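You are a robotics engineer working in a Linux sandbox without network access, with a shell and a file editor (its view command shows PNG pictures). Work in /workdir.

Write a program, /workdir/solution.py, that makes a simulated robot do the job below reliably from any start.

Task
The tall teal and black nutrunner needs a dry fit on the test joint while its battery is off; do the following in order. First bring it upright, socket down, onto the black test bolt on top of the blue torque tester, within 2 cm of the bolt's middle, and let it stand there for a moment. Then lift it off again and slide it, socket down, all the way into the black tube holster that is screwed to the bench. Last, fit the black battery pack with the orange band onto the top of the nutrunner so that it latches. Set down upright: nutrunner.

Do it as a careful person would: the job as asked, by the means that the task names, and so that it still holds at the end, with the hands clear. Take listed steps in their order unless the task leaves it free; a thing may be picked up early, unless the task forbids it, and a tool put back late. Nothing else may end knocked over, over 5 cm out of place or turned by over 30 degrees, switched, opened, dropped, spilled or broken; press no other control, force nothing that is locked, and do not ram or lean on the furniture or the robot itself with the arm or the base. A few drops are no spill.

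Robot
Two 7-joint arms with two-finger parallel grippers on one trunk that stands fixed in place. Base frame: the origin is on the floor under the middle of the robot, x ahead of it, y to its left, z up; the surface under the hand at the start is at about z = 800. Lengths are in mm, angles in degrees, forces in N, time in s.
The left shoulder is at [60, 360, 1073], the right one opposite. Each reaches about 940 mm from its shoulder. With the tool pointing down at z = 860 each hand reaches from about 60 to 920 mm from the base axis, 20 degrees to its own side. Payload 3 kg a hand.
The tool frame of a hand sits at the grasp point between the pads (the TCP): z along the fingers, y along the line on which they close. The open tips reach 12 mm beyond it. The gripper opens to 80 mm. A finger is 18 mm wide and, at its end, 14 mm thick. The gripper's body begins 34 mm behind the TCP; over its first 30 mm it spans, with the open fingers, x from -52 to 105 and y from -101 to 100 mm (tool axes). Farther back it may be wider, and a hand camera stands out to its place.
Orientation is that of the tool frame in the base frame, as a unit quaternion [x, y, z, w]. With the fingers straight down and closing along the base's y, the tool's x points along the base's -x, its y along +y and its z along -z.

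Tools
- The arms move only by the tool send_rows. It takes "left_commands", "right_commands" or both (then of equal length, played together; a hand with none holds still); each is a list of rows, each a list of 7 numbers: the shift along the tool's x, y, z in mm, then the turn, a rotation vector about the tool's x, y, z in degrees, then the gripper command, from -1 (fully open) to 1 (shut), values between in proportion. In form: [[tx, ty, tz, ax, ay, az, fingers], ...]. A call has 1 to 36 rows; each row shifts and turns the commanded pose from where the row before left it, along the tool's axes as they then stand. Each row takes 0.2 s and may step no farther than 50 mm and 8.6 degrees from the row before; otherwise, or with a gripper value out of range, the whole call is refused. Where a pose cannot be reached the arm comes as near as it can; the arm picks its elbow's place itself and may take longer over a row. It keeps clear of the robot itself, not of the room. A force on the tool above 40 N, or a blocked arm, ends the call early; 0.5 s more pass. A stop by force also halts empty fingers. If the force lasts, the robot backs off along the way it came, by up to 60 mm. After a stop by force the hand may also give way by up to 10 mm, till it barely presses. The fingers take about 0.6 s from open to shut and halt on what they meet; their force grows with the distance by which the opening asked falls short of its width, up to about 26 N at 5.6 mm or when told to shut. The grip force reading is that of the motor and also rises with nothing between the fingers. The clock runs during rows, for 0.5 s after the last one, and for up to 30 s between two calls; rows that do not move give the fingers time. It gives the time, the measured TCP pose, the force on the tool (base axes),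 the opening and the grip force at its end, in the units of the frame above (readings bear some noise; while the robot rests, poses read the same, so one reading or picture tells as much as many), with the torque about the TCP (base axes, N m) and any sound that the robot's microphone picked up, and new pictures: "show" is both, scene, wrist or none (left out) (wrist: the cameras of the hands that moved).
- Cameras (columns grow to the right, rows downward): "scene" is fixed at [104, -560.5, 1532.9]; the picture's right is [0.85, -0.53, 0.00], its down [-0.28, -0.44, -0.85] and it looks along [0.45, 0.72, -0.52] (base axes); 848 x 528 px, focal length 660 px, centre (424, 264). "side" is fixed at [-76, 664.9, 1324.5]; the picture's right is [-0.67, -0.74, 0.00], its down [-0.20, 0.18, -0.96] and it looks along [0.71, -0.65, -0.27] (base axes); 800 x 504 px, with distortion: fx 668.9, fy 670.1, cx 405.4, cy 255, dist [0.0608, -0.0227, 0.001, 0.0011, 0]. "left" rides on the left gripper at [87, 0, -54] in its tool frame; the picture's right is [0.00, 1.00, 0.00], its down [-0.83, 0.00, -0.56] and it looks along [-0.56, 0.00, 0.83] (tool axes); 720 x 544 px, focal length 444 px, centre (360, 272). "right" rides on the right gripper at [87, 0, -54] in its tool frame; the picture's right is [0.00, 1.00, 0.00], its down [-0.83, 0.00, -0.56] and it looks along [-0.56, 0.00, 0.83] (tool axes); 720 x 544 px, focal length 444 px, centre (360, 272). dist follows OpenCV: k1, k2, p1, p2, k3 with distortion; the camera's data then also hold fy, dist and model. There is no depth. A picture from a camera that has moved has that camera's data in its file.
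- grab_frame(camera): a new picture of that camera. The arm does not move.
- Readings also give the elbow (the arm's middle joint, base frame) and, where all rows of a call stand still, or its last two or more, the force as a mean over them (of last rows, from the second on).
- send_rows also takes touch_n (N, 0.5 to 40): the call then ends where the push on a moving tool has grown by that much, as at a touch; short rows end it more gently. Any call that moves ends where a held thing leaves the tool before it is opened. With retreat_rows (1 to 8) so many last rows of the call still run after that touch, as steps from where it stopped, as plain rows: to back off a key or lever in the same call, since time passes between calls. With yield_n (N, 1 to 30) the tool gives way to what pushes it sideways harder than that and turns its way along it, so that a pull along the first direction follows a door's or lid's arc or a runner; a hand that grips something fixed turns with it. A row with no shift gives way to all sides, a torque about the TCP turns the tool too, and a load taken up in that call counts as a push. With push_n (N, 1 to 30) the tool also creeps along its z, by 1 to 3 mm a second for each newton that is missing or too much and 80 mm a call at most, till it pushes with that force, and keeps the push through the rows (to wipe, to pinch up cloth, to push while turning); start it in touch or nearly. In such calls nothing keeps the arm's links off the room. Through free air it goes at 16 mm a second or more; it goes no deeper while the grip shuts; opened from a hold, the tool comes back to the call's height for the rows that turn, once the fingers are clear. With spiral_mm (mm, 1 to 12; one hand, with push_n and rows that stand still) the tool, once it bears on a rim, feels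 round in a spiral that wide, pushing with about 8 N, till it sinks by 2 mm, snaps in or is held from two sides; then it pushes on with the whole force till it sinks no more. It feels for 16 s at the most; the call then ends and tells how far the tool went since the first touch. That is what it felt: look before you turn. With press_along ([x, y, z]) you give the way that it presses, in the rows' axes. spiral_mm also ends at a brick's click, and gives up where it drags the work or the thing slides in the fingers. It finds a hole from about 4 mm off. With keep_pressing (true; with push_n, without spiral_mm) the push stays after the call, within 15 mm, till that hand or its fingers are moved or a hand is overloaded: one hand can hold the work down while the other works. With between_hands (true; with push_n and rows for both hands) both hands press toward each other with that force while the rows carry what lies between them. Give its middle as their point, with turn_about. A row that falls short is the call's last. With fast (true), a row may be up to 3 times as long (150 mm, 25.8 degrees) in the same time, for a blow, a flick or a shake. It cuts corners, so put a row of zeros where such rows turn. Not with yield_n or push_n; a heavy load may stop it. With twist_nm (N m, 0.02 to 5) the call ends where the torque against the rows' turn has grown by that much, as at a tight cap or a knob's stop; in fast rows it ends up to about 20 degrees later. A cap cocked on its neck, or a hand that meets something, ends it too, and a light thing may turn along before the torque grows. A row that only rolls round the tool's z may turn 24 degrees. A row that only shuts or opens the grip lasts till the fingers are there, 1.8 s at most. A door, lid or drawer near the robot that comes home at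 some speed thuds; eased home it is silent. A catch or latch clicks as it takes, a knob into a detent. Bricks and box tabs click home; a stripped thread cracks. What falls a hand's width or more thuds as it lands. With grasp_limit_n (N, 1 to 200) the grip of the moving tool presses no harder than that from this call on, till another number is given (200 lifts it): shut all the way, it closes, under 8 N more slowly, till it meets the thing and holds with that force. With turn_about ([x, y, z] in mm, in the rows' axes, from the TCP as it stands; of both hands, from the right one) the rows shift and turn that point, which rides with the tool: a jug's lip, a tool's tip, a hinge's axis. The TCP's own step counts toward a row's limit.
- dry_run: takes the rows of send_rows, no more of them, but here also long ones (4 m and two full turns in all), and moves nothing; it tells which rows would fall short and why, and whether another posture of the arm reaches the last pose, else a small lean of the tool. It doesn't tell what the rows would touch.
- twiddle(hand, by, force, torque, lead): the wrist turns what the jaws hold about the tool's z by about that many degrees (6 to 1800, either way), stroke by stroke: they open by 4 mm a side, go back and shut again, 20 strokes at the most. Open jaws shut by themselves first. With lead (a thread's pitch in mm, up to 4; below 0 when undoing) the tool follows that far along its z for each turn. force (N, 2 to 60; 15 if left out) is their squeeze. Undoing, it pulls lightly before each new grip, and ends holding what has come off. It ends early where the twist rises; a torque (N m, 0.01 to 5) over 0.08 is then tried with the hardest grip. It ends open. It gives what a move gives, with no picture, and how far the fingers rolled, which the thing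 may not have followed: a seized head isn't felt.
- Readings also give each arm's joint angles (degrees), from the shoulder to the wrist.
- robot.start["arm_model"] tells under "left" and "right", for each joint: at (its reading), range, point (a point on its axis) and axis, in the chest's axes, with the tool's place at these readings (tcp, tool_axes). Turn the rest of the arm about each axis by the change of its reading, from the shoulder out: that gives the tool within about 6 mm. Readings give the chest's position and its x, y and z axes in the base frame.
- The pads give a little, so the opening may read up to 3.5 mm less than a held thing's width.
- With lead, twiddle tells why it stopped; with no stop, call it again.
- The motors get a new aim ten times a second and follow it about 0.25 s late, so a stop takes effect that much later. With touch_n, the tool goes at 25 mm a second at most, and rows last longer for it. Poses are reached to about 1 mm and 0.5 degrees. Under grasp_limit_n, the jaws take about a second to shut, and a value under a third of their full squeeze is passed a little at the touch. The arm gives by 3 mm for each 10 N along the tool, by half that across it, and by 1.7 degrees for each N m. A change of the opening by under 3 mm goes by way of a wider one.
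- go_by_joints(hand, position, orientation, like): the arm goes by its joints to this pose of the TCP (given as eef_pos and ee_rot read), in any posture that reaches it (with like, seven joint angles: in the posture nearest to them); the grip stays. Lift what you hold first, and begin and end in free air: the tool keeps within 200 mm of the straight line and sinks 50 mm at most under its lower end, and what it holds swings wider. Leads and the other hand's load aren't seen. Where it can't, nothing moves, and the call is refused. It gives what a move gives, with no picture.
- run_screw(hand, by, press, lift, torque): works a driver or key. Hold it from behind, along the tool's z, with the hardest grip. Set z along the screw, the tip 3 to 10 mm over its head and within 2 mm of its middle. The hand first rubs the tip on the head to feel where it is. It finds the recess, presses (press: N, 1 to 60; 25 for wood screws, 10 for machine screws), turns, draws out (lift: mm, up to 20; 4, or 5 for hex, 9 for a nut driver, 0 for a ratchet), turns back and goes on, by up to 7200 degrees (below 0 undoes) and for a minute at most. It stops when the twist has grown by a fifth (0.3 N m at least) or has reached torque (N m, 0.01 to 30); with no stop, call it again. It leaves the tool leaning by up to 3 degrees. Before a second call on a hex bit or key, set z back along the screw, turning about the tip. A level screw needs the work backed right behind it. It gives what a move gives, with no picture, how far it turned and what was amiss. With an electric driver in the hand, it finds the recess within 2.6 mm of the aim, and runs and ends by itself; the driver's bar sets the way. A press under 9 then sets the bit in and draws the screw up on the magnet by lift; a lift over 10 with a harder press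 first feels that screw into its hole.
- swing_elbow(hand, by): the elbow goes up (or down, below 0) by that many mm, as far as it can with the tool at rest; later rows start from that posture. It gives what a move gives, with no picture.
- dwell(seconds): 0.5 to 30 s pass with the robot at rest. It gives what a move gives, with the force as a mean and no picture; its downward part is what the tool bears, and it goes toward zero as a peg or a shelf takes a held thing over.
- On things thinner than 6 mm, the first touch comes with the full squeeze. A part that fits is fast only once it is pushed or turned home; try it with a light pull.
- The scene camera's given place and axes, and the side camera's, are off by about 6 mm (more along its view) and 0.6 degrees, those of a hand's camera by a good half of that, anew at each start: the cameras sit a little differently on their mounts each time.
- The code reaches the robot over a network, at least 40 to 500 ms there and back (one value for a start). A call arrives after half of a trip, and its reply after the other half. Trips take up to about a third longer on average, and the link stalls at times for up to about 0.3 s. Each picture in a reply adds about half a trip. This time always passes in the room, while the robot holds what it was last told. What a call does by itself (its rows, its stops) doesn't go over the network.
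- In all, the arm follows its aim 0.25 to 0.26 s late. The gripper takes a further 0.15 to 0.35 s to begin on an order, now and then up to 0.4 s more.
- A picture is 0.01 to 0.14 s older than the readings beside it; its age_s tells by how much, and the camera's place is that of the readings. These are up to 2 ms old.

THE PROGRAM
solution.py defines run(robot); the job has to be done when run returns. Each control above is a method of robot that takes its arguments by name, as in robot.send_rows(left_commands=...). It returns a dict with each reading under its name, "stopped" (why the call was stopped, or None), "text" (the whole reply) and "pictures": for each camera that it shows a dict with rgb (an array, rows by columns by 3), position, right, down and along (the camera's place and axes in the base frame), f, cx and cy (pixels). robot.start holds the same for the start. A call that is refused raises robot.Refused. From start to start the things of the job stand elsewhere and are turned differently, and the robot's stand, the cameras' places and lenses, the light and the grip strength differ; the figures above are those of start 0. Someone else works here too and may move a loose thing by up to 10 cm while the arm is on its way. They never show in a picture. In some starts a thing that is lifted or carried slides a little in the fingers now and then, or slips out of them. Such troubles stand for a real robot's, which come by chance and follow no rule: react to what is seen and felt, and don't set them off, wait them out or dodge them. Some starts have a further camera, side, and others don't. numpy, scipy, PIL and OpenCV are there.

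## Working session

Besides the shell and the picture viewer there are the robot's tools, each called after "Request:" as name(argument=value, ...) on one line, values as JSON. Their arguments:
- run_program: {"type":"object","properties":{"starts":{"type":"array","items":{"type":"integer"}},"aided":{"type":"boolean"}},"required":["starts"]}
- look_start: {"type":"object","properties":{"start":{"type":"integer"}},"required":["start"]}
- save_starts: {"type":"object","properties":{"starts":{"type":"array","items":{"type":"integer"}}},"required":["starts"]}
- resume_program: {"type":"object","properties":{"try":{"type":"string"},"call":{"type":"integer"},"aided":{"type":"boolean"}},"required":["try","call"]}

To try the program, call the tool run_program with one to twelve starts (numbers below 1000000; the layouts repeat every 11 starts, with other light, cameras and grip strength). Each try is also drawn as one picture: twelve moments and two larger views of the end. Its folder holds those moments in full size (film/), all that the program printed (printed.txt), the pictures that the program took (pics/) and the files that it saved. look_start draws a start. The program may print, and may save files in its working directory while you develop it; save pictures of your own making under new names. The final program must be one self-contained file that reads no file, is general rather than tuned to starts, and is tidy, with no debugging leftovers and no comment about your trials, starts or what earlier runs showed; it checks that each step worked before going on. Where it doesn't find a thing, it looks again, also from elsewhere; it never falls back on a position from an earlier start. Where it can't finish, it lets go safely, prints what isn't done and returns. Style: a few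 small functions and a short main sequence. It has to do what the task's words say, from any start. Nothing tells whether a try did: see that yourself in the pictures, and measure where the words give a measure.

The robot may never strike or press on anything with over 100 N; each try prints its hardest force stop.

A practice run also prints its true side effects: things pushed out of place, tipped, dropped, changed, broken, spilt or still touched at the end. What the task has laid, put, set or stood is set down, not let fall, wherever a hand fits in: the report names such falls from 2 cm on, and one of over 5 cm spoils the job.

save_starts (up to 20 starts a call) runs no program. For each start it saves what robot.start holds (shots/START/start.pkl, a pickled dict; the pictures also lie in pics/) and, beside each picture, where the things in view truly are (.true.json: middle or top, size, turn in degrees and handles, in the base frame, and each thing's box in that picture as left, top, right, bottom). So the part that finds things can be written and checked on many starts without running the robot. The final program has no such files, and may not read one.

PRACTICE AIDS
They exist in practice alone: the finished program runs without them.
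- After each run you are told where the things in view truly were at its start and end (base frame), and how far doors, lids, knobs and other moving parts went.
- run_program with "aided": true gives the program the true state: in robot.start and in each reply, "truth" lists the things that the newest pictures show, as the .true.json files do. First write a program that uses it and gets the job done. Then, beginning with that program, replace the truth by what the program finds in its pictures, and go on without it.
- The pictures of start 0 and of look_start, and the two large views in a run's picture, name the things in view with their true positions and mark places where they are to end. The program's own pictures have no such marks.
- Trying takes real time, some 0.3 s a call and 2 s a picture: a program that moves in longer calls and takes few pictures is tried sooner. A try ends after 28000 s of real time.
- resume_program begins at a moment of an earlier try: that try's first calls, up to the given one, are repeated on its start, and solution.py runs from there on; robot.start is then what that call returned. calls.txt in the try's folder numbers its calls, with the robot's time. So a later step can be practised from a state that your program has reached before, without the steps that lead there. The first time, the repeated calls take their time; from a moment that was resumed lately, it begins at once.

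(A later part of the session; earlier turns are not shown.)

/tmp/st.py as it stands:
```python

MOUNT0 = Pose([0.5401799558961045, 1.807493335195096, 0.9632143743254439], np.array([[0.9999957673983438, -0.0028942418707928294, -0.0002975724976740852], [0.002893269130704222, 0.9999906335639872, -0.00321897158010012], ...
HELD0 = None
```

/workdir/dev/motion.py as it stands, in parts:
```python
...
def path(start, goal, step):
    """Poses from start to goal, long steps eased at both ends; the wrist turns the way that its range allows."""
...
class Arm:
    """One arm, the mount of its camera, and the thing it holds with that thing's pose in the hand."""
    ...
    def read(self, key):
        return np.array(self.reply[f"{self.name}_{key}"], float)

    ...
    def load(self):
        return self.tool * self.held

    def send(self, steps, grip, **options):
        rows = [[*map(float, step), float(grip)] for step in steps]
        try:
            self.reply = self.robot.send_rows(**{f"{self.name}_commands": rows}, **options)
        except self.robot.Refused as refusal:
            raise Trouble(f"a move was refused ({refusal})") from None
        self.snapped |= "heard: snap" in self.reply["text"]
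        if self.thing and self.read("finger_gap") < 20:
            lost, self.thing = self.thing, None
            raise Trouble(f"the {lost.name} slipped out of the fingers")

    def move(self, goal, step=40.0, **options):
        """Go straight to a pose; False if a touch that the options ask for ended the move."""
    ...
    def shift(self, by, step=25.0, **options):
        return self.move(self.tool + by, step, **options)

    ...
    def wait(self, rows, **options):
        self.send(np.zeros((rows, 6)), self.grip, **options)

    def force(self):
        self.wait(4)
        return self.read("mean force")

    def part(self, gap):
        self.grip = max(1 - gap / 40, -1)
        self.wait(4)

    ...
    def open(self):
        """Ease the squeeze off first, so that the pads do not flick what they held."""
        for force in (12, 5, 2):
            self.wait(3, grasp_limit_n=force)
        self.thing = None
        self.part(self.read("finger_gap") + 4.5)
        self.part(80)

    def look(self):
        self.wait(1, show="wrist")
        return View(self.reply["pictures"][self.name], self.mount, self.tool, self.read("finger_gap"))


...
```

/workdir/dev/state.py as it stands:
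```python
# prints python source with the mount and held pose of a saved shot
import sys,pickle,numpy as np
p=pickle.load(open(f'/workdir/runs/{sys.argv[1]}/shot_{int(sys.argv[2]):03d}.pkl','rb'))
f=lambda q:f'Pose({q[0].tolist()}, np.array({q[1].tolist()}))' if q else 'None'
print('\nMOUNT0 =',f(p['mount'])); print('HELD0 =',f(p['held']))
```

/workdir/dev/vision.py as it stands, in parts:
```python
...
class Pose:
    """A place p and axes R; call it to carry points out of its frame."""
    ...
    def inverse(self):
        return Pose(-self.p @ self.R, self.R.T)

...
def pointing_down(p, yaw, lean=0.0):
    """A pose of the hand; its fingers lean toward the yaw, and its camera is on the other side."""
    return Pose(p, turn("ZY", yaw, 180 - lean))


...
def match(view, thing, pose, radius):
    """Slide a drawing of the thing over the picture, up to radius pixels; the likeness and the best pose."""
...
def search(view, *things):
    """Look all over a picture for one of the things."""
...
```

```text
truly, at the end (base frame, mm): cordless nutrunner middle [723.0, 48.0, 863.0], turned 95.0 degrees; torque tester middle [630.0, 75.0, 826.0], turned -90.0 degrees; tool holster top [670.0, 220.0, 812.0], turned -90.0 degrees; left nest clamp middle [655.0, -320.0, 882.0], turned to 0.0 degrees (shut 0.0, open 100.0); pallet switch middle [625.0, 405.0, 882.0], turned to 0.0 degrees (shut 0.0, open 90.0); seat pan middle [679.0, -560.0, 843.0], turned -90.0 degrees; emergency stop button middle [720.0, 390.0, 898.0], slid to 0.0 (shut 0.0, open 8.0); slide switch middle [625.0, 495.0, 882.0], turned to 0.0 degrees (shut 0.0, open 90.0); alignment pin middle [595.0, -250.0, 827.0], turned -70.0 degrees; alignment pin middle [595.0, -215.0, 827.0], turned -90.0 degrees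; battery pack middle [430.0, -150.0, 826.0], turned -90.0 degrees
truly, parts that move: direction switch slides from 0 (shut) to 12 (open) mm: 0 at the start, 0 to 0.5 on the way, 0.5 at the end; nutrunner trigger slides from 0 (shut) to 6 (open) mm: -0 at the start, -0 to -0 on the way, -0 at the end; pallet switch turns from 0 (shut) to 90 (open) degrees: 0 at the start, 0 to 0 on the way, 0 at the end; slide switch turns from 0 (shut) to 90 (open) degrees: 0 at the start, 0 to 0 on the way, 0 at the end; emergency stop button slides from 0 (shut) to 8 (open) mm: 0 at the start, 0 to 0 on the way, 0 at the end; clamp switch turns from 0 (shut) to 90 (open) degrees: 0 at the start, 0 to 0 on the way, 0 at the end; reset button slides from 0 (shut) to 4 (open) mm: -0 at the start, -0 to -0 on the way, -0 at the end; left nest clamp turns from 0 (shut) to 100 (open) degrees: 0 at the start, 0 to 0 on the way, 0 at the end
                                                                                                                                                                                                                                                                                                                                                                                                                                                                                                                                                                                                                                                                                                                                                                                                                                                                                                                                                                                                                                                                                                                                                                                                                                                                                                                                                                                                                                                                                                                      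                                                                                                                                                                                                                                                                                                                                                                                                                                                                                                                                                                                                                                                                                                                                                                                                                                                                                                                                                                                                                                                                     RETURNED

start 14: the program ran to its end; ended at 1980 s after 598 calls; force stops 0; side effects: bolt was pushed out of place; bolt was pushed out of place; test bolt was changed; picture: runs/034_start14/film.png
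truly, at the start (base frame, mm): cordless nutrunner middle [489.0, 30.0, 940.0], turned 113.0 degrees; torque tester middle [730.0, 75.0, 826.0], turned -90.0 degrees; tool holster top [770.0, 220.0, 812.0], turned -90.0 degrees; direction switch middle [483.0, 59.0, 1062.0], slid to 0.0 (shut 0.0, open 12.0); nutrunner trigger middle [464.0, 19.0, 1000.0], slid to -0.0 (shut 0.0, open 6.0); pallet switch middle [725.0, 405.0, 882.0], turned to 0.0 degrees (shut 0.0, open 90.0)
truly, at the end (base frame, mm): cordless nutrunner middle [636.0, 62.0, 824.0], turned 155.0 degrees; torque tester middle [730.0, 75.0, 826.0], turned -90.0 degrees; tool holster top [770.0, 220.0, 812.0], turned -90.0 degrees; test bolt middle [750.0, 75.0, 856.0], turned to 14.7 degrees (shut 0.0, open 790.0); nutrunner trigger middle [620.0, 125.0, 835.0], slid to -0.0 (shut 0.0, open 6.0); flange bolt middle [694.0, -56.0, 826.0], turned -92.0 degrees; direction switch middle [643.0, 186.0, 806.0], slid to 12.0 (shut 0.0, open 12.0); flange bolt middle [764.0, -59.0, 826.0], turned 49.0 degrees; flange bolt middle [693.0, -102.0, 826.0], turned -66.0 degrees; scanner trigger middle [865.0, 52.0, 834.0], slid to -0.0 (shut 0.0, open 4.0); flange bolt middle [764.0, -101.0, 826.0], turned 73.0 degrees; bolt tray middle [729.0, -112.0, 818.0], turned -91.0 degrees; flange bolt middle [717.0, -154.0, 840.0], turned 118.0 degrees; barcode scanner middle [853.0, 44.0, 821.0], turned -90.0 degrees; flange bolt middle [692.0, -155.0, 826.0], turned -46.0 degrees; flange bolt middle [729.0, -159.0, 826.0], turned -3.0 degrees
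truly, parts that move: direction switch slides from 0 (shut) to 12 (open) mm: 0 at the start, 0 to 12 on the way, 12 at the end; nutrunner trigger slides from 0 (shut) to 6 (open) mm: -0 at the start, -0 to 6 on the way, -0 at the end; pallet switch turns from 0 (shut) to 90 (open) degrees: 0 at the start, 0 to 0 on the way, 0 at the end; left nest clamp turns from 0 (shut) to 100 (open) degrees: 0 at the start, 0 to 0 on the way, 0 at the end; test bolt turns from 0 (shut) to 790 (open) degrees: 0 at the start, 0 to 14.8 on the way, 14.7 at the end; emergency stop button slides from 0 (shut) to 8 (open) mm: 0 at the start, 0 to 0 on the way, 0 at the end; scanner trigger slides from 0 (shut) to 4 (open) mm: -0 at the start, -0 to -0 on the way, -0 at the end; slide switch turns from 0 (shut) to 90 (open) degrees: 0 at the start, 0 to 0 on the way, 0 at the end
                                                                                                                                                                                                                                                                                                                                                                                                                                                                                                                                                                                                                                                                                                                                                                                                                                                                                                                                                                                                                                                                                                                                                                                                                                                                                                                                                                                                                                                                                                                                                                                     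                                                                                                                                                                                                                                                                                                                                                                                                                                                                                                                                                                                                                                                                                                                                                                                                                                                                                                                                                                                                      RETURNED

start 15: the program ran to its end; ended at 1059 s after 322 calls; force stops 0; side effects: nutrunner on the floor; bolt was pushed out of place; picture: runs/034_start15/film.png
truly, at the start (base frame, mm): cordless nutrunner middle [399.0, 296.0, 940.0], turned -179.0 degrees; torque tester middle [680.0, 125.0, 826.0], turned -90.0 degrees; tool holster top [720.0, 270.0, 812.0], turned -90.0 degrees; direction switch middle [369.0, 301.0, 1062.0], slid to 0.0 (shut 0.0, open 12.0); nutrunner trigger middle [399.0, 269.0, 1000.0], slid to -0.0 (shut 0.0, open 6.0); flange bolt middle [645.0, -40.0, 826.0], turned -67.0 degrees; flange bolt middle [645.0, -85.0, 826.0], turned -44.0 degrees; flange bolt middle [645.0, 5.0, 826.0], turned -90.0 degrees; battery pack middle [480.0, -100.0, 826.0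], turned -90.0 degrees; flange bolt middle [680.0, -40.0, 826.0], turned 2.0 degrees; flange bolt middle [680.0, -85.0, 826.0], turned 25.0 degrees; flange bolt middle [680.0, 5.0, 826.0], turned -21.0 degrees
truly, at the end (base frame, mm): cordless nutrunner middle [270.0, 130.0, 48.0], turned -89.0 degrees; torque tester middle [680.0, 125.0, 826.0], turned -90.0 degrees; tool holster top [720.0, 270.0, 812.0], turned -90.0 degrees; pallet switch middle [675.0, 455.0, 882.0], turned to 0.0 degrees (shut 0.0, open 90.0); seat pan middle [729.0, -510.0, 843.0], turned -90.0 degrees; left nest clamp middle [705.0, -270.0, 882.0], turned to 0.0 degrees (shut 0.0, open 100.0); emergency stop button middle [770.0, 440.0, 898.0], slid to 0.0 (shut 0.0, open 8.0)
truly, parts that move: direction switch slides from 0 (shut) to 12 (open) mm: 0 at the start, 0 to 12 on the way, 7.4 at the end; nutrunner trigger slides from 0 (shut) to 6 (open) mm: -0 at the start, -0 to -0 on the way, -0 at the end; left nest clamp turns from 0 (shut) to 100 (open) degrees: 0 at the start, 0 to 0 on the way, 0 at the end; test bolt turns from 0 (shut) to 790 (open) degrees: 0 at the start, 0 to 0 on the way, -0 at the end; pallet switch turns from 0 (shut) to 90 (open) degrees: 0 at the start, 0 to 0 on the way, 0 at the end; emergency stop button slides from 0 (shut) to 8 (open) mm: 0 at the start, 0 to 0 on the way, 0 at the end; scanner trigger slides from 0 (shut) to 4 (open) mm: -0 at the start, -0 to -0 on the way, -0 at the end; slide switch turns from 0 (shut) to 90 (open) degrees: 0 at the start, 0 to 0 on the way, 0 at the end
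                                                                                                                                                                                                                                                                                                                                                                                                                                                                                                                                                                                                                                                                                                                                                                                                                                                                                                                                                                                                                                                                                                                                                                                                                                                                                                                                                                                                                                                                                                                                                                                                                                                                                                                                                                                                                                                                                                                                                                                                                                                                                                                                                                                                                                                                                                                                                                                                                                                                                                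                                                                                           RETURNED

start 16: the program ran to its end; ended at 710 s after 200 calls; force stops 0; side effects: none; picture: runs/034_start16/film.png
truly, at the start (base frame, mm): cordless nutrunner middle [582.0, 83.0, 940.0], turned 170.0 degrees; torque tester middle [730.0, 125.0, 826.0], turned -90.0 degrees; tool holster top [770.0, 270.0, 812.0], turned -90.0 degrees; direction switch middle [554.0, 94.0, 1062.0], slid to 0.0 (shut 0.0, open 12.0); nutrunner trigger middle [577.0, 56.0, 1000.0], slid to -0.0 (shut 0.0, open 6.0); battery pack middle [530.0, -100.0, 826.0], turned -90.0 degrees; flange bolt middle [695.0, -85.0, 826.0], turned -44.0 degrees; flange bolt middle [695.0, -40.0, 826.0], turned -67.0 degrees; left nest clamp middle [755.0, -270.0, 882.0], turned to 0.0 degrees (shut 0.0, open 100.0); flange bolt middle [730.0, -85.0, 826.0], turned 25.0 degrees; flange bolt middle [695.0, 5.0, 826.0], turned -90.0 degrees; flange bolt middle [730.0, -40.0, 826.0], turned 2.0 degrees; alignment pin middle [695.0, -165.0, 827.0], turned -90.0 degrees; alignment pin middle [695.0, -200.0, 827.0], turned -70.0 degrees
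truly, at the end (base frame, mm): cordless nutrunner middle [563.0, 120.0, 823.0], turned -90.0 degrees; torque tester middle [730.0, 125.0, 826.0], turned -90.0 degrees; tool holster top [770.0, 270.0, 812.0], turned -90.0 degrees; direction switch middle [559.0, 242.0, 855.0], slid to 1.7 (shut 0.0, open 12.0); nutrunner trigger middle [590.0, 180.0, 824.0], slid to -0.0 (shut 0.0, open 6.0); test bolt middle [750.0, 125.0, 856.0], turned to 0.0 degrees (shut 0.0, open 790.0); pallet switch middle [725.0, 455.0, 882.0], turned to 0.0 degrees (shut 0.0, open 90.0); emergency stop button middle [820.0, 440.0, 898.0], slid to 0.0 (shut 0.0, open 8.0); flange bolt middle [695.0, 5.0, 826.0], turned -90.0 degrees; flange bolt middle [730.0, 5.0, 826.0], turned -21.0 degrees; slide switch middle [725.0, 545.0, 882.0], turned to 0.0 degrees (shut 0.0, open 90.0)
truly, parts that move: direction switch slides from 0 (shut) to 12 (open) mm: 0 at the start, 0 to 1.7 on the way, 1.7 at the end; nutrunner trigger slides from 0 (shut) to 6 (open) mm: -0 at the start, -0 to -0 on the way, -0 at the end; left nest clamp turns from 0 (shut) to 100 (open) degrees: 0 at the start, 0 to 0 on the way, 0 at the end; test bolt turns from 0 (shut) to 790 (open) degrees: 0 at the start, 0 to 0 on the way, 0 at the end; pallet switch turns from 0 (shut) to 90 (open) degrees: 0 at the start, 0 to 0 on the way, 0 at the end; emergency stop button slides from 0 (shut) to 8 (open) mm: 0 at the start, 0 to 0 on the way, 0 at the end; scanner trigger slides from 0 (shut) to 4 (open) mm: -0 at the start, -0 to -0 on the way, -0 at the end; slide switch turns from 0 (shut) to 90 (open) degrees: 0 at the start, 0 to 0 on the way, 0 at the end
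                                                                                                                                                                                                                                                                                                                                                                                                                                                                                                                                                                                                                                                                                                                                                                                                                                                                                                                                                                                                                                                                                                                                                                                                                                                                                                                                                                                                                                                                                                                                                                                                                                                                                                                                                                                                                                                                                                                                                                                                                                                                                                                                                                                                                                                                                                                                                                                                                                                                                                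                                                                                           RETURNED

start 17: the program ran to its end; ended at 3820 s after 1168 calls; force stops 7, the hardest at 40 N; side effects: none; picture: runs/034_start17/film.png
truly, at the start (base frame, mm): cordless nutrunner middle [490.0, -26.0, 940.0], turned 139.0 degrees; torque tester middle [680.0, 25.0, 826.0], turned -90.0 degrees; tool holster top [720.0, 170.0, 812.0], turned -90.0 degrees; direction switch middle [471.0, -2.0, 1062.0], slid to 0.0 (shut 0.0, open 12.0); nutrunner trigger middle [472.0, -47.0, 1000.0], slid to -0.0 (shut 0.0, open 6.0); pallet switch middle [675.0, 355.0, 882.0], turned to 0.0 degrees (shut 0.0, open 90.0); emergency stop button middle [770.0, 340.0, 898.0], slid to 0.0 (shut 0.0, open 8.0); test bolt middle [700.0, 25.0, 856.0], turned to 0.0 degrees (shut 0.0, open 790.0); slide switch middle [675.0, 445.0, 882.0], turned to 0.0 degrees (shut 0.0, open 90.0); flange bolt middle [645.0, -185.0, 826.0], turned -44.0 degrees; left nest clamp middle [705.0, -370.0, 882.0], turned to 0.0 degrees (shut 0.0, open 100.0); flange bolt middle [645.0, -140.0, 826.0], turned -67.0 degrees; battery pack middle [480.0, -200.0, 826.0], turned -90.0 degrees
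truly, at the end (base frame, mm): cordless nutrunner middle [519.0, 17.0, 825.0], turned -1.0 degrees; torque tester middle [680.0, 25.0, 826.0], turned -90.0 degrees; tool holster top [720.0, 170.0, 812.0], turned -90.0 degrees; direction switch middle [551.0, 139.0, 828.0], slid to 12.0 (shut 0.0, open 12.0); test bolt middle [700.0, 25.0, 856.0], turned to 0.0 degrees (shut 0.0, open 790.0); nutrunner trigger middle [520.0, 79.0, 807.0], slid to 4.9 (shut 0.0, open 6.0); left nest clamp middle [705.0, -370.0, 882.0], turned to 0.0 degrees (shut 0.0, open 100.0); flange bolt middle [645.0, -95.0, 826.0], turned -90.0 degrees; flange bolt middle [680.0, -95.0, 826.0], turned -21.0 degrees; flange bolt middle [645.0, -140.0, 826.0], turned -67.0 degrees; battery pack middle [480.0, -200.0, 826.0], turned -90.0 degrees; alignment pin middle [645.0, -300.0, 827.0], turned -70.0 degrees; flange bolt middle [715.0, -95.0, 826.0], turned 48.0 degrees; flange bolt middle [680.0, -140.0, 826.0], turned 2.0 degrees; flange bolt middle [645.0, -185.0, 826.0], turned -44.0 degrees; bolt tray middle [680.0, -140.0, 818.0], turned -90.0 degrees
truly, parts that move: direction switch slides from 0 (shut) to 12 (open) mm: 0 at the start, 0 to 12 on the way, 12 at the end; nutrunner trigger slides from 0 (shut) to 6 (open) mm: -0 at the start, -0 to 4.9 on the way, 4.9 at the end; pallet switch turns from 0 (shut) to 90 (open) degrees: 0 at the start, 0 to 0 on the way, 0 at the end; emergency stop button slides from 0 (shut) to 8 (open) mm: 0 at the start, 0 to 0 on the way, 0 at the end; test bolt turns from 0 (shut) to 790 (open) degrees: 0 at the start, 0 to 0 on the way, 0 at the end; slide switch turns from 0 (shut) to 90 (open) degrees: 0 at the start, 0 to 0 on the way, 0 at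 the end; left nest clamp turns from 0 (shut) to 100 (open) degrees: 0 at the start, 0 to 0 on the way, 0 at the end; scanner trigger slides from 0 (shut) to 4 (open) mm: -0 at the start, -0 to -0 on the way, -0 at the end
                                                                                                                                                                                                                                                                                                                                                                                                                                                                                                                                                                                                                                                                                                                                                                                                                                                                                                                                                                                                                                                                                                                                                                                                                                                                                                                                                                                                                                                                                                                                                                                                                                                                                                                                                                                                                                                                                                                                                                                                                                                                                                                                                                                                                                                                 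                                                                                                                                                                                                                                                                                                                          RETURNED

start 18: the program ran to its end; ended at 1334 s after 450 calls; force stops 1, the hardest at 40 N; side effects: none; picture: runs/034_start18/film.png
truly, at the start (base frame, mm): cordless nutrunner middle [444.0, 192.0, 940.0], turned -100.0 degrees; torque tester middle [680.0, 75.0, 826.0], turned -90.0 degrees; tool holster top [720.0, 220.0, 812.0], turned -90.0 degrees; direction switch middle [433.0, 164.0, 1062.0], slid to 0.0 (shut 0.0, open 12.0); nutrunner trigger middle [471.0, 187.0, 1000.0], slid to -0.0 (shut 0.0, open 6.0); pallet switch middle [675.0, 405.0, 882.0], turned to 0.0 degrees (shut 0.0, open 90.0); slide switch middle [675.0, 495.0, 882.0], turned to 0.0 degrees (shut 0.0, open 90.0); flange bolt middle [645.0, -90.0, 826.0], turned -67.0 degrees; flange bolt middle [645.0, -45.0, 826.0], turned -90.0 degrees; flange bolt middle [645.0, -135.0, 826.0], turned -44.0 degrees; flange bolt middle [680.0, -90.0, 826.0], turned 2.0 degrees; flange bolt middle [680.0, -45.0, 826.0], turned -21.0 degrees; battery pack middle [480.0, -150.0, 826.0], turned -90.0 degrees; flange bolt middle [680.0, -135.0, 826.0], turned 25.0 degrees; test bolt middle [700.0, 75.0, 856.0], turned to 0.0 degrees (shut 0.0, open 790.0); flange bolt middle [715.0, -90.0, 826.0], turned 71.0 degrees
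truly, at the end (base frame, mm): cordless nutrunner middle [685.0, 174.0, 831.0], turned 85.0 degrees; torque tester middle [680.0, 75.0, 826.0], turned -90.0 degrees; tool holster top [720.0, 220.0, 812.0], turned -90.0 degrees; test bolt middle [700.0, 75.0, 856.0], turned to -0.0 degrees (shut 0.0, open 790.0); emergency stop button middle [770.0, 390.0, 898.0], slid to 0.0 (shut 0.0, open 8.0); nutrunner trigger middle [625.0, 179.0, 806.0], slid to 0.5 (shut 0.0, open 6.0); pallet switch middle [675.0, 405.0, 882.0], turned to 0.0 degrees (shut 0.0, open 90.0); scanner trigger middle [815.0, 52.0, 834.0], slid to -0.0 (shut 0.0, open 4.0); left nest clamp middle [705.0, -320.0, 882.0], turned to 0.0 degrees (shut 0.0, open 100.0); flange bolt middle [645.0, -45.0, 826.0], turned -90.0 degrees; flange bolt middle [680.0, -45.0, 826.0], turned -21.0 degrees; flange bolt middle [715.0, -45.0, 826.0], turned 48.0 degrees; barcode scanner middle [803.0, 44.0, 821.0], turned -90.0 degrees; slide switch middle [675.0, 495.0, 882.0], turned to 0.0 degrees (shut 0.0, open 90.0); flange bolt middle [645.0, -90.0, 826.0], turned -67.0 degrees; flange bolt middle [680.0, -90.0, 826.0], turned 2.0 degrees
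truly, parts that move: direction switch slides from 0 (shut) to 12 (open) mm: 0 at the start, 0 to 5.3 on the way, 5.3 at the end; nutrunner trigger slides from 0 (shut) to 6 (open) mm: -0 at the start, -0 to 0.5 on the way, 0.5 at the end; pallet switch turns from 0 (shut) to 90 (open) degrees: 0 at the start, 0 to 0 on the way, 0 at the end; slide switch turns from 0 (shut) to 90 (open) degrees: 0 at the start, 0 to 0 on the way, 0 at the end; test bolt turns from 0 (shut) to 790 (open) degrees: 0 at the start, 0 to 0 on the way, -0 at the end; left nest clamp turns from 0 (shut) to 100 (open) degrees: 0 at the start, 0 to 0 on the way, 0 at the end; emergency stop button slides from 0 (shut) to 8 (open) mm: 0 at the start, 0 to 0 on the way, 0 at the end; scanner trigger slides from 0 (shut) to 4 (open) mm: -0 at the start, -0 to -0 on the way, -0 at the end
                                                                                                                                                                                                                                                                                                                                                                                                                                                                                                                                                                                                                                                                                                                                                                                                                                                                                                                                                                                                                                                                                                                                                                                                                                                                                                                                                                                                                                                                                                                                                                                     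                                                                                                                                                                                                                                                                                                                                                                                                                                                                                                                                                                                                                                                                                                                                                                                                                                                                                                                                                                                                      RETURNED
```

```bash
cd /workdir; cat > dev/brief.py <<'E'
import sys,glob,re
for d in sorted(glob.glob(f'/workdir/runs/{sys.argv[1]}*'),key=lambda d:int(d.split('start')[1])):
    L=open(d+'/printed.txt').read().split('\n'); T=[l.split()[1] for l in L if l.startswith('t ')]
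    out=[]; look=''; t=''
    for l in L:
        if l.startswith('t '): t=l.split()[1].split('.')[0]
        if 'LOOK' in l: look=l.split()[1]; where=l
        if l.startswith('INJECT'): out.append('INJ '+l.split('achieve/')[1][:22])
        elif l.startswith(('Trouble','Not done')) and 'injected' not in l: out.append(f'[{t}s #{look}] '+l.replace('Trouble: the ','').replace('nutrunner','N')[:48])
        elif 'left the tool' in l: out.append('SLIP '+l.split()[2][8:35])
        elif 'reach_for/hold' in l: out.append('hold'+l.split('gap')[1].split()[0][:2])
        elif 'swing_upright/hold' in l: out.append('swing')
        elif 'put_down/let_go/open/part' in l and out[-1]!='down': out.append('down')
        elif 'heard: snap' in l: out.append('SNAP')
        elif 'blocked' in l or 'above 40' in l: out.append(f'BLOCK{t}')
        elif 'reach_for/move' in l and 'STOP' in l: out.append(f'touch{t}')
        elif ' probe ' in l: out.append('p'+str(round(float(l.strip(' ]').split()[-1]))))
    print('==',d.split('/')[-1],[l.strip() for l in L if l.strip()][-1][:150],T[-1:],' '.join(out)[:int(sys.argv[2]) if sys.argv[2:] else 600])
E
python dev/brief.py 034
```

```text
== 034_start11 RETURNED ['814.0'] hold62 INJ dry_fit/rise/move [230s #15] N is not to be seen. [377s #20] N is not to be seen. [514s #25] N is not to be seen. [648s #30] N is not to be seen. [788s #35] N is not to be seen. [814s #35] Not done: stand the N on the test bolt. [814s #35] Not done: slide the N into the holster. [814s #35] Not done: latch the battery onto the N.
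== 034_start12 RETURNED ['338.6'] hold62 INJ dry_fit/take/pick_up/s [135s #12] N is not where it was seen. [182s #14] N is not where it was seen. [233s #16] N is not where it was seen. [282s #18] N is not where it was seen. [333s #20] N is not where it was seen. [338s #20] Not done: stand the N on the test bolt. [338s #20] Not done: slide the N into the holster. [338s #20] Not done: latch the battery onto the N.
== 034_start13 RETURNED ['904.1'] hold62 p0 hold62 INJ holster/take/pick_up/s [334s #23] N is not to be seen. [473s #28] N is not to be seen. [604s #33] N is not to be seen. [741s #38] N is not to be seen. [877s #43] N is not to be seen. [904s #43] Not done: slide the N into the holster. [904s #43] Not done: latch the battery onto the N.
== 034_start14 RETURNED ['1979.9'] hold61 INJ dry_fit/bring/carry/mo [213s #16] N is not to be seen. hold39 down hold49 swing SLIP dry_fit/take/put_down/move [520s #28] N slipped out of the fingers. touch589 touch628 hold39 down touch782 hold39 down touch939 hold39 down touch1095 hold39 down touch1248 touch1287 hold39 SLIP dry_fit/take/pick_up/shift/ [1332s #69] N slipped out of the fingers. touch1404 hold39 down touch1556 hold39 down touch1710 hold39 SLIP dry_fit/take/put_down/move [1758s #90] N slipped out of the fingers. touch1827 touch1865 touch1904 touch1942 [1973s #106] N is not where it was seen. [1979s #106] Not done: s
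== 034_start15 RETURNED ['1058.7'] hold62 p0 hold62 INJ holster/rise/move hold65 swing down hold61 SLIP holster/bring/carry/move [374s #28] N slipped out of the fingers. hold50 SLIP holster/take/swing_upright/ [452s #32] N slipped out of the fingers. hold50 swing down touch652 hold39 SLIP holster/take/put_down/let_g [736s #47] N slipped out of the fingers. hold62 swing down hold62 SLIP holster/rise/move [919s #56] N slipped out of the fingers. [1032s #61] N is not to be seen. [1058s #61] Not done: slide the N into the holster. [1058s #61] Not done: latch the battery onto the N.
== 034_start16 RETURNED ['709.9'] hold62 INJ dry_fit/take/pick_up/s hold50 SLIP dry_fit/take/swing_upright/ [165s #14] N slipped out of the fingers. [218s #17] N is not where it was seen. touch289 hold39 down [436s #27] N is not where it was seen. [490s #30] N is not where it was seen. touch561 hold39 down [704s #40] N is not where it was seen. [709s #40] Not done: stand the N on the test bolt. [709s #40] Not done: slide the N into the holster. [709s #40] Not done: latch the battery onto the N.
== 034_start17 RETURNED ['3820.3'] hold61 INJ dry_fit/bring/carry/mo hold39 down touch310 hold39 down touch486 hold39 down touch660 hold39 down touch830 touch875 touch919 touch961 [987s #51] N is not where it was seen. touch1063 hold39 down touch1236 hold39 down touch1409 hold39 down touch1579 hold39 down touch1752 hold39 down [1854s #86] N will not stand up. touch1928 touch1973 touch2017 touch2059 [2086s #101] N is not where it was seen. touch2163 hold39 down touch2334 hold39 down touch2507 hold39 down touch2678 hold39 down touch2849 hold39 down [2949s #136] N will not stand up. touch3025 hold39 down touch3197 hold39 down touc
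== 034_start18 RETURNED ['1333.9'] hold62 p0 hold61 INJ holster/bring/carry/mo touch259 touch298 touch337 touch377 touch415 [421s #34] N could not be grasped. touch488 touch527 touch566 touch606 touch644 [650s #50] N could not be grasped. touch716 touch755 touch794 touch833 touch872 [877s #66] N could not be grasped. touch942 touch980 touch1019 touch1059 touch1097 [1103s #82] N could not be grasped. touch1168 touch1208 touch1247 touch1286 touch1324 [1329s #98] N could not be grasped. [1333s #98] Not done: slide the N into the holster. [1333s #98] Not done: latch the battery onto the N.
```

```bash
cd /workdir; grep -B7 "left the tool" runs/034_start15/printed.txt | sed 's/achieve\///; s/ el [0-9]*//' | cut -c1-215
```

```text
t 359.5 holster/take/pick_up/reach_for/move [ 510.2  142.9 1114. ] yaw -71 F [0.4 0.2 0.2] M [0.03, -0.01, -0.03] gap 80.2 0.1  
t 363.3 holster/take/pick_up/reach_for/move [ 511.9  143.2 1060. ] yaw -71 F [ 0.   0.3 -0.2] M [0.01, 0.0, 0.02] gap 80.2 0.1  
t 365.3 holster/take/pick_up/reach_for/hold/wait [ 512.1  143.3 1060.2] yaw -71 F [ 0.2  0.  -0.1] M [0.05, 0.02, -0.03] gap 61.9 20.9  
t 367.6 holster/take/pick_up/shift/move [ 511.7  142.8 1083.4] yaw -71 F [ 0.   0.  -8.6] M [-0.02, 0.03, -0.01] gap 61.9 21.0  
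t 370.0 holster/rise/move [ 512.8  142.9 1170.3] yaw -71 F [ 0.1 -0.1 -8.6] M [-0.01, -0.01, -0.01] gap 62.1 20.8  
   LOOK 28 t 370.8 holster/look_at_load | cor [513.0, 143.0, 1050.0] 109.0 0 | bat [480.0, -100.0, 826.0] -90.0 0
      near 0.93 1 [513.2 143.2 910.1] yaw 108.8 tilt 0.1 [ 26.7   2.  258.8]
t 374.4 holster/bring/carry/move [ 606.1  223.6 1169.1] yaw 22 F [ 0.3 -0.8 -0.6] M [0.0, 0.03, 0.0] gap 0.2 16.0 STOP ['heard: thud, thud', 'stopped in row 15 (left hand): the held thing left the tool; the commande
--
      fit nutrunner 0.72 0.86 [587.   89.  822.3] yaw -163.4 tilt 87.7
t 438.0 holster/take/pick_up/reach_for/part/wait [510.2 337.1 930.9] yaw 107 F [0.  0.2 0.1] M [0.0, 0.01, 0.01] gap 64.0 0.1  
t 440.3 holster/take/pick_up/reach_for/move [510.2 336.9 930.6] yaw 107 F [ 0.2  0.1 -0.2] M [-0.01, 0.0, -0.01] gap 64.0 0.0  
t 445.1 holster/take/pick_up/reach_for/move [510.1 338.2 851.4] yaw 107 F [-0.2 -0.3 -0.1] M [-0.01, 0.0, 0.01] gap 64.0 0.0  
t 447.3 holster/take/pick_up/reach_for/hold/wait [510.2 338.2 851.4] yaw 107 F [0.1 0.2 0.3] M [0.2, 0.13, 0.04] gap 50.1 21.2  
t 450.2 holster/take/pick_up/shift/move [510.1 337.7 875.9] yaw 107 F [-0.4  0.6 -3.8] M [-0.05, -0.02, -0.01] gap 50.0 21.1  
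t 451.4 holster/take/swing_upright/wait [510.1 337.7 875.9] yaw 107 F [-0.2  0.7 -3.8] M [-0.05, 0.02, -0.01] gap 50.0 20.8  
t 452.8 holster/take/swing_upright/move [510.2 337.8 891.5] yaw 107 F [ 0.1  0.1 -0.1] M [-0.01, -0.03, 0.02] gap 0.3 8.1 STOP ['stopped in row 5 (left hand): the held thing left the tool; the commanded pose is now 
--
t 725.9 holster/take/put_down/let_go/force/wait [515.6 145.  888.6] yaw -90 F [-0.4 -0.9 -4.8] M [0.11, -0.02, 0.03] gap 39.7 20.3  
t 727.0 holster/take/put_down/let_go/shift/move [515.  144.4 887.9] yaw -90 F [ 0.6 -0.3 -5. ] M [0.17, -0.12, -0.08] gap 39.7 20.8  
t 728.4 holster/take/put_down/let_go/force/wait [515.  144.3 887.9] yaw -90 F [ 0.6 -0.1 -5. ] M [0.18, -0.14, -0.08] gap 39.7 20.6  
t 729.6 holster/take/put_down/let_go/shift/move [514.7 144.7 887.4] yaw -90 F [ 0.1 -1.4 -4.1] M [0.21, -0.12, -0.06] gap 39.7 20.9  
t 730.9 holster/take/put_down/let_go/force/wait [514.7 144.7 887.4] yaw -90 F [ 0.2 -1.4 -3.6] M [0.19, -0.1, -0.05] gap 39.7 20.4  
t 732.1 holster/take/put_down/let_go/shift/move [514.7 145.  885.7] yaw -90 F [ 0.2 -1.  -4.7] M [0.12, -0.1, -0.08] gap 39.3 20.8  
t 733.3 holster/take/put_down/let_go/open/wait [514.7 145.1 885.6] yaw -90 F [-0.  -0.4 -6.2] M [0.0, -0.07, -0.02] gap 39.5 13.0  
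t 734.8 holster/take/put_down/let_go/open/wait [515.3 144.9 888.7] yaw -90 F [ 0.1 -0.5 -5.5] M [0.0, 0.0, -0.06] gap 32.3 0.0 STOP ['heard: thud', 'stopped in row 3 (left hand): the held thing left the tool; the co
--
   LOOK 56 t 905.0 holster/take/pick_up/reach_for | cor [516.0, 147.0, 940.0] -70.0 0 | bat [480.0, -101.0, 826.0] -90.0 0
      fit nutrunner 0.87 0.57 [516.2 147.3 799.8] yaw -70.2 tilt 0.0
t 906.5 holster/take/pick_up/reach_for/part/wait [ 516.7  147.7 1114.4] yaw -71 F [-0.2 -0.3  0.1] M [0.01, -0.03, 0.01] gap 80.0 0.0  
t 908.9 holster/take/pick_up/reach_for/move [ 518.   147.4 1114.3] yaw -70 F [-0.2  0.1 -0.2] M [0.04, 0.02, 0.01] gap 80.0 0.1  
t 912.7 holster/take/pick_up/reach_for/move [ 516.4  148.  1060.5] yaw -70 F [0.1 0.  0.2] M [0.02, 0.01, 0.01] gap 80.0 0.1  
t 914.6 holster/take/pick_up/reach_for/hold/wait [ 516.3  147.9 1060.5] yaw -70 F [-0.3 -0.2  0.2] M [0.04, -0.03, -0.01] gap 62.0 21.1  
t 917.0 holster/take/pick_up/shift/move [ 516.9  148.2 1084.2] yaw -70 F [-0.3 -0.2 -8.3] M [0.03, -0.02, -0.01] gap 62.0 20.9  
t 919.2 holster/rise/move [ 515.7  146.9 1172. ] yaw -70 F [-0.2  0.5  0.1] M [-0.02, 0.0, 0.01] gap 0.0 17.0 STOP ['heard: thud, thud, thud', 'stopped in row 9 (left hand): the held thing left the tool; the command
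```

```bash
cd /workdir; python - <<'E'
import glob,re,numpy as np
for d in sorted(glob.glob('runs/0[123]*')):
    try: L=open(d+'/printed.txt').read().split('\n')
    except: continue
    g=[re.search(r'gap ([\d.]+) ([\d.]+)',l) for l in L if 'hold' in l and l.startswith('t ')]
    g=[m for m in g if m]
    if not g: continue
    ev=[]; last=None; look=''; prev=80
    for l in L:
        if 'LOOK' in l: look=l
        if '/hold' in l: last=None
        m=re.search(r'gap ([\d.]+)',l)
        if m and l.startswith('t '):
            if float(m[1])<5 and prev>30: ev.append('OUT@'+l.split()[1])
            prev=float(m[1])
        m=re.match(r'\s+(?:near|held|load) .*tilt ([\d.]+) \[(.*)\]',l)
        if m and 'look_at_load' in look:
            h=np.array(m[2].split(),float)
            ref=last if last is not None else None
            if ref is not None and abs(h[2]-ref[2])>2.5: ev.append(f'slide{h[2]-ref[2]:.0f}')
            if ref is None: ev.append(f'h{h[2]:.0f}')
            last=h
    print(d[5:],g[0][2],' '.join(ev)[:150])
E
```

```text
023_start0 25.7 h263 h265 h31
023_start1 21.0 h265 h263 h32 OUT@257.4
023_start2 22.8 h265 h266 h32
023_start4 43.1 h265 h265 h32
023_start5 40.6 h266 h266 h32
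023_start6 20.3 OUT@67.0
025_start6 20.7 
026_start6 21.2 
027_start0 25.8 h257 h259 h26
027_start1 21.2 h259 h258
027_start3 30.3 OUT@62.8
027_start6 21.1 
027_start7 37.8 h258 h259 h28
027_start8 43.4 h259 h259 h28 OUT@241.4 h28
027_start9 33.2 h259 h259 h28
030_start6 21.5 
031_start1 20.8 h259 OUT@163.3
031_start3 30.0 OUT@58.6 OUT@147.4 OUT@225.9
031_start6 20.6 h258 OUT@172.7
033_start3 30.4 h252
034_start11 37.9 
034_start12 32.3 
034_start13 22.1 h258
034_start14 22.2 h258 h266 OUT@520.3 OUT@1332.3 OUT@1758.2
034_start15 21.5 h259 h267 h259 OUT@374.4 OUT@452.8 h266 slide-3 slide-6 slide-11 h265 OUT@919.2
034_start16 22.4 OUT@165.9
034_start17 44.2 h257
034_start18 26.1 h259 h259
```

```bash
cd /workdir; cat > dev/x6.py <<'E'

def run(robot):
    a, g = Arm(robot, "left"), Arm(robot, "right"); a.grip = 1
    collar = pointing_down((700, 24, 855 + 122), 50, 90)
    for pose in [collar * Pose(-150 * Z) + 30 * Z, collar * Pose(-45 * Z), collar * Pose(2 * Z)]: g.move(pose, 25)
    g.part(52)
    for k in range(4):
        a.shift(25 * Z, 8); a.force(); a.look(); g.force()
        if a.read("finger_gap") < 20: break
        a.shift(-15 * Z, 8)
E
cat dev/vision.py dev/motion.py dev/x6.py dev/tail.py > solution.py
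```

```text
(no output)
```

Request:
resume_program(try="031_start6", call=63, aided=true)

```text
start 6: the program ran to its end; ended at 221 s after 24 calls; force stops 0; side effects: nutrunner is still touched; picture: runs/035_start6/film.png
truly, at the start (base frame, mm): cordless nutrunner middle [490.0, -26.0, 940.0], turned 139.0 degrees; torque tester middle [680.0, 25.0, 826.0], turned -90.0 degrees; tool holster top [720.0, 170.0, 812.0], turned -90.0 degrees; direction switch middle [471.0, -2.0, 1062.0], slid to 0.0 (shut 0.0, open 12.0); nutrunner trigger middle [472.0, -47.0, 1000.0], slid to -0.0 (shut 0.0, open 6.0); pallet switch middle [675.0, 355.0, 882.0], turned to 0.0 degrees (shut 0.0, open 90.0); test bolt middle [700.0, 25.0, 856.0], turned to 0.0 degrees (shut 0.0, open 790.0)
truly, at the end (base frame, mm): cordless nutrunner middle [698.0, 23.0, 1033.0], turned 153.0 degrees; torque tester middle [680.0, 25.0, 826.0], turned -90.0 degrees; tool holster top [720.0, 170.0, 812.0], turned -90.0 degrees; direction switch middle [675.0, 42.0, 1155.0], slid to 0.1 (shut 0.0, open 12.0); nutrunner trigger middle [686.0, -1.0, 1093.0], slid to -0.0 (shut 0.0, open 6.0); test bolt middle [700.0, 25.0, 856.0], turned to 0.1 degrees (shut 0.0, open 790.0); scanner trigger middle [815.0, 2.0, 834.0], slid to -0.0 (shut 0.0, open 4.0); flange bolt middle [715.0, -95.0, 826.0], turned 48.0 degrees; flange bolt middle [680.0, -95.0, 826.0], turned -21.0 degrees; barcode scanner middle [803.0, -6.0, 821.0], turned -90.0 degrees; flange bolt middle [645.0, -95.0, 826.0], turned -90.0 degrees; flange bolt middle [715.0, -140.0, 826.0], turned 71.0 degrees; flange bolt middle [680.0, -140.0, 826.0], turned 2.0 degrees; flange bolt middle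 [645.0, -140.0, 826.0], turned -67.0 degrees; bolt tray middle [680.0, -140.0, 818.0], turned -90.0 degrees; flange bolt middle [680.0, -185.0, 826.0], turned 25.0 degrees
truly, parts that move: direction switch slides from 0 (shut) to 12 (open) mm: 0 at the start, 0 to 0.1 on the way, 0.1 at the end; nutrunner trigger slides from 0 (shut) to 6 (open) mm: -0 at the start, -0 to -0 on the way, -0 at the end; pallet switch turns from 0 (shut) to 90 (open) degrees: 0 at the start, 0 to 0 on the way, 0 at the end; test bolt turns from 0 (shut) to 790 (open) degrees: 0 at the start, 0 to 0.1 on the way, 0.1 at the end; scanner trigger slides from 0 (shut) to 4 (open) mm: -0 at the start, -0 to -0 on the way, -0 at the end
                                                                                                                                                                                                                                                                                                                                                                                                                                                                                                                                                                                                                                                                                                                                                                                                                                                                                                                                                                                                                                                                                                                                                                                                                                                                                                                                                                                                                                                                                                                                                                                                                                                                                                                                       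                                                                                                                                                                                                                                                                                                                                                                                                                                                                                                                                                                                                                                                                                                                                                                                                                                                    RETURNED
```

```bash
cd /workdir; cut -c1-220 runs/035*/printed.txt | tail -n +4
```

```text
t 182.7 part/wait [701.6  25.2 978.1] yaw 50 el 1298 F [ 0.1  0.1 -0.1] M [0.02, 0.0, -0.01] gap 52.1 0.1  
t 185.4 shift/move [ 699.7   22.4 1140.1] yaw -27 el 1314 F [ 0.1  0.1 -8.3] M [-0.03, -0.01, 0.01] gap 62.1 21.1  
t 187.0 force/wait [ 699.7   22.4 1140. ] yaw -27 el 1314 F [ 0.3  0.1 -8.6] M [0.0, 0.01, 0.01] gap 62.1 20.8  
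   LOOK 0 t 188.0  | cor [700.0, 23.0, 1019.0] 153.0 0
t 189.8 force/wait [701.8  25.2 977.9] yaw 50 el 1298 F [0.1 0.1 0.1] M [0.05, 0.01, 0.01] gap 52.1 0.0  
t 192.4 shift/move [ 699.1   22.5 1125.1] yaw -27 el 1315 F [ 0.1  0.1 -8.5] M [0.02, 0.0, 0.01] gap 62.1 21.2  
t 195.0 shift/move [ 699.6   23.1 1149.2] yaw -27 el 1310 F [ 0.1 -0.1 -8.7] M [0.02, 0.03, -0.01] gap 62.1 21.4  
t 196.6 force/wait [ 699.6   23.1 1149.2] yaw -27 el 1310 F [-0.3  0.2 -8.6] M [0.03, -0.04, 0.01] gap 62.1 20.5  
   LOOK 1 t 197.6  | cor [700.0, 24.0, 1028.0] 153.0 0
t 199.4 force/wait [701.8  25.2 977.9] yaw 50 el 1298 F [ 0.1  0.  -0.2] M [0.02, 0.01, 0.01] gap 52.1 0.0  
t 202.0 shift/move [ 699.5   22.9 1135.5] yaw -27 el 1315 F [-0.1  0.2 -8.6] M [-0.02, 0.0, 0.03] gap 62.1 21.0  
t 204.6 shift/move [ 699.7   23.1 1159.8] yaw -27 el 1311 F [ 0.   0.3 -8.5] M [0.02, 0.01, 0.01] gap 61.9 21.2  
t 206.3 force/wait [ 699.7   23.1 1159.8] yaw -27 el 1311 F [ 0.1 -0.  -8.6] M [0.0, -0.04, -0.03] gap 61.9 20.6  
   LOOK 2 t 207.3  | cor [699.0, 23.0, 1038.0] 153.0 0
t 209.1 force/wait [701.8  25.2 977.9] yaw 50 el 1298 F [ 0.2  0.1 -0. ] M [0.03, 0.01, 0.0] gap 52.1 0.0  
t 211.7 shift/move [ 699.9   23.7 1144.5] yaw -27 el 1314 F [ 0.2 -0.2 -8.5] M [-0.03, 0.0, 0.04] gap 61.9 21.6  
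t 214.3 shift/move [ 698.7   23.9 1169.6] yaw -27 el 1310 F [-0.  -0.  -8.6] M [-0.01, -0.03, -0.02] gap 61.9 21.3  
t 215.9 force/wait [ 698.7   23.9 1169.6] yaw -27 el 1310 F [-0.3 -0.1 -8.5] M [0.01, 0.01, 0.03] gap 61.9 20.5  
   LOOK 3 t 216.9  | cor [698.0, 24.0, 1047.0] 153.0 0
t 218.7 force/wait [701.8  25.2 977.9] yaw 50 el 1298 F [-0.   0.1  0. ] M [-0.01, -0.03, -0.01] gap 52.1 0.1  
t 221.3 shift/move [ 698.6   23.3 1155.1] yaw -27 el 1312 F [ 0.  -0.1 -8.7] M [0.01, 0.02, -0.04] gap 61.9 20.7  
                                                                                                                                                                                                                            
```

```bash
cd /workdir; grep " 160.3" runs/031_start1/calls.txt; python - <<'E'
import pickle
s=pickle.load(open('shots/0/start.pkl','rb')); print(s['arm_model']['right']['range'])
E
python dev/state.py 031_start1 13 > /tmp/st.py; cat > dev/x6.py <<'E'

def dry(a, *poses):
    P = [a.tool]
    for g in poses:
        q = path(P[-1], g, 40); P += q[3:-1:3] + [q[-1]]
    steps = [x.inverse() * y for x, y in zip(P, P[1:])]
    rows = [[*map(float, np.r_[s.p, Rotation.from_matrix(s.R).as_rotvec(degrees=True)]), -1.0] for s in steps]
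    try: return len(rows), a.robot.dry_run(**{a.name + "_commands": rows})["text"].replace('\n', ' ')[:200]
    except Exception as e: return repr(e)

def run(robot):
    a, g = Arm(robot, "left"), Arm(robot, "right"); a.grip = 1
    collar = pointing_down((700, 124, 855 + 160), 70 - 180, -90)
    for pose in [collar * Pose(-200 * Z) + 30 * Z, collar * Pose(-60 * Z)]:
        g.move(pose, 25); print(g.read("joint angles"))
    g.move(collar, 5, touch_n=3)
    for k in range(6):
        if not g.shift(10 * Z, 2, touch_n=2): break
    print(g.read("joint angles"))
    g.wait(1, show="both")
E
cat dev/vision.py dev/motion.py /tmp/st.py dev/x6.py dev/tail.py > solution.py
```

```text
61 160.3 s send_rows
[[-164.0, 164.0], [-99.0, 99.0], [-164.0, 164.0], [6.0, 174.0], [-164.0, 164.0], [-33.0, 179.0], [-209.0, 119.0]]
```

Request:
resume_program(try="031_start1", call=61, aided=true)

```text
start 1: the program ran to its end; ended at 179 s after 6 calls; force stops 0; side effects: nutrunner is still touched; picture: runs/036_start1/film.png
truly, at the start (base frame, mm): cordless nutrunner middle [606.0, 155.0, 940.0], turned -34.0 degrees; torque tester middle [680.0, 125.0, 826.0], turned -90.0 degrees; tool holster top [720.0, 270.0, 812.0], turned -90.0 degrees; direction switch middle [627.0, 134.0, 1062.0], slid to 0.0 (shut 0.0, open 12.0); nutrunner trigger middle [621.0, 177.0, 1000.0], slid to -0.0 (shut 0.0, open 6.0)
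truly, at the end (base frame, mm): cordless nutrunner middle [700.0, 125.0, 995.0], turned -20.0 degrees; torque tester middle [680.0, 125.0, 826.0], turned -90.0 degrees; tool holster top [720.0, 270.0, 812.0], turned -90.0 degrees; direction switch middle [726.0, 109.0, 1117.0], slid to 0.0 (shut 0.0, open 12.0); nutrunner trigger middle [710.0, 150.0, 1055.0], slid to -0.0 (shut 0.0, open 6.0); test bolt middle [700.0, 125.0, 856.0], turned to -0.0 degrees (shut 0.0, open 790.0); scanner trigger middle [815.0, 102.0, 834.0], slid to -0.0 (shut 0.0, open 4.0); flange bolt middle [715.0, 5.0, 826.0], turned 48.0 degrees; flange bolt middle [680.0, 5.0, 826.0], turned -21.0 degrees; flange bolt middle [645.0, 5.0, 826.0], turned -90.0 degrees; barcode scanner middle [803.0, 94.0, 821.0], turned -90.0 degrees; flange bolt middle [715.0, -40.0, 826.0], turned 71.0 degrees; flange bolt middle [680.0, -40.0, 826.0], turned 2.0 degrees; flange bolt middle [645.0, -40.0, 826.0], turned -67.0 degrees; bolt tray middle [680.0, -40.0, 818.0], turned -90.0 degrees; flange bolt middle [680.0, -85.0, 826.0], turned 25.0 degrees
truly, parts that move: direction switch slides from 0 (shut) to 12 (open) mm: 0 at the start, 0 to 0 on the way, 0 at the end; nutrunner trigger slides from 0 (shut) to 6 (open) mm: -0 at the start, -0 to -0 on the way, -0 at the end; left nest clamp turns from 0 (shut) to 100 (open) degrees: 0 at the start, 0 to 0 on the way, 0 at the end; test bolt turns from 0 (shut) to 790 (open) degrees: 0 at the start, 0 to 0 on the way, -0 at the end; pallet switch turns from 0 (shut) to 90 (open) degrees: 0 at the start, 0 to 0 on the way, 0 at the end; emergency stop button slides from 0 (shut) to 8 (open) mm: 0 at the start, 0 to 0 on the way, 0 at the end; scanner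 trigger slides from 0 (shut) to 4 (open) mm: -0 at the start, -0 to -0 on the way, -0 at the end; slide switch turns from 0 (shut) to 90 (open) degrees: 0 at the start, 0 to 0 on the way, 0 at the end
                                                                                                                                                                                                                                                                                                                                                                                                                                                                                                                                                                                                                                                                                                                                                                                                                                                                                                                                                                                                                                                                                                                                                                                                                                                                                                                                                                                                                                                                                                                                                                                                                                                                                                                                                                                                                                                                                                                                                                                                                                                                                                                                                                                                                                                                                      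                                                                                                                                                                                                                                                                                                     RETURNED
```

```bash
cd /workdir; cut -c1-420 runs/036*/printed.txt | grep -v "^ *$"; ls runs/036*/pics | tail -5
```

```text
t 167.1 move [ 632.7  -64.2 1046.1] yaw -110 el 1344 F [-0.1 -0.3  0.1] M [0.02, -0.01, 0.0] gap 80.0 0.1  
[-33.5  22.8  51.8 124.  109.8  55.2  29.3]
t 170.2 move [ 678.6   67.9 1015. ] yaw -110 el 1271 F [-0.4 -0.1  0. ] M [0.0, 0.01, -0.02] gap 80.0 0.1  
[-13.3  42.4  48.7 102.  112.4  39.9  22.9]
t 173.9 move [ 699.   123.1 1014.6] yaw -110 el 1237 F [-0.2 -0.1 -0.4] M [0.02, 0.03, -0.02] gap 80.0 0.0  
t 176.2 shift/move [ 698.9  123.5 1025.1] yaw -110 el 1244 F [-0.1  0.1  0.2] M [0.01, -0.02, 0.01] gap 80.0 0.1  
t 177.9 shift/move [ 699.4  124.1 1030.4] yaw -110 el 1248 F [ 0.6 -0.4  0.2] M [0.0, 0.04, 0.01] gap 80.0 0.1 STOP ["stopped in row 5 (right hand): the force on the tool changed by as much as was asked (hand on the other arm); the commanded pose now lies on the row's line, as far along as the tool got"]
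[ -4.3  47.3  47.1  90.  110.5  33.7  26.6]
090_right.json
090_right.png
090_scene.json
090_scene.png
```

```bash
cd /workdir; python - <<'E'
import cv2,numpy as np
a=cv2.imread('runs/036_start1/pics/090_scene.png'); b=cv2.imread('runs/036_start1/pics/090_right.png'); print(a.shape)
h,w=a.shape[:2]; c=cv2.resize(a[int(h*.25):,int(w*.45):],None,fx=2,fy=2,interpolation=cv2.INTER_CUBIC)
b=cv2.resize(b,None,fx=.7,fy=.7); b=np.vstack([b,np.zeros((c.shape[0]-b.shape[0],b.shape[1],3),np.uint8)])
cv2.imwrite('pics/a.png',np.hstack([c,b]))
E
```

```text
(528, 848, 3)
```

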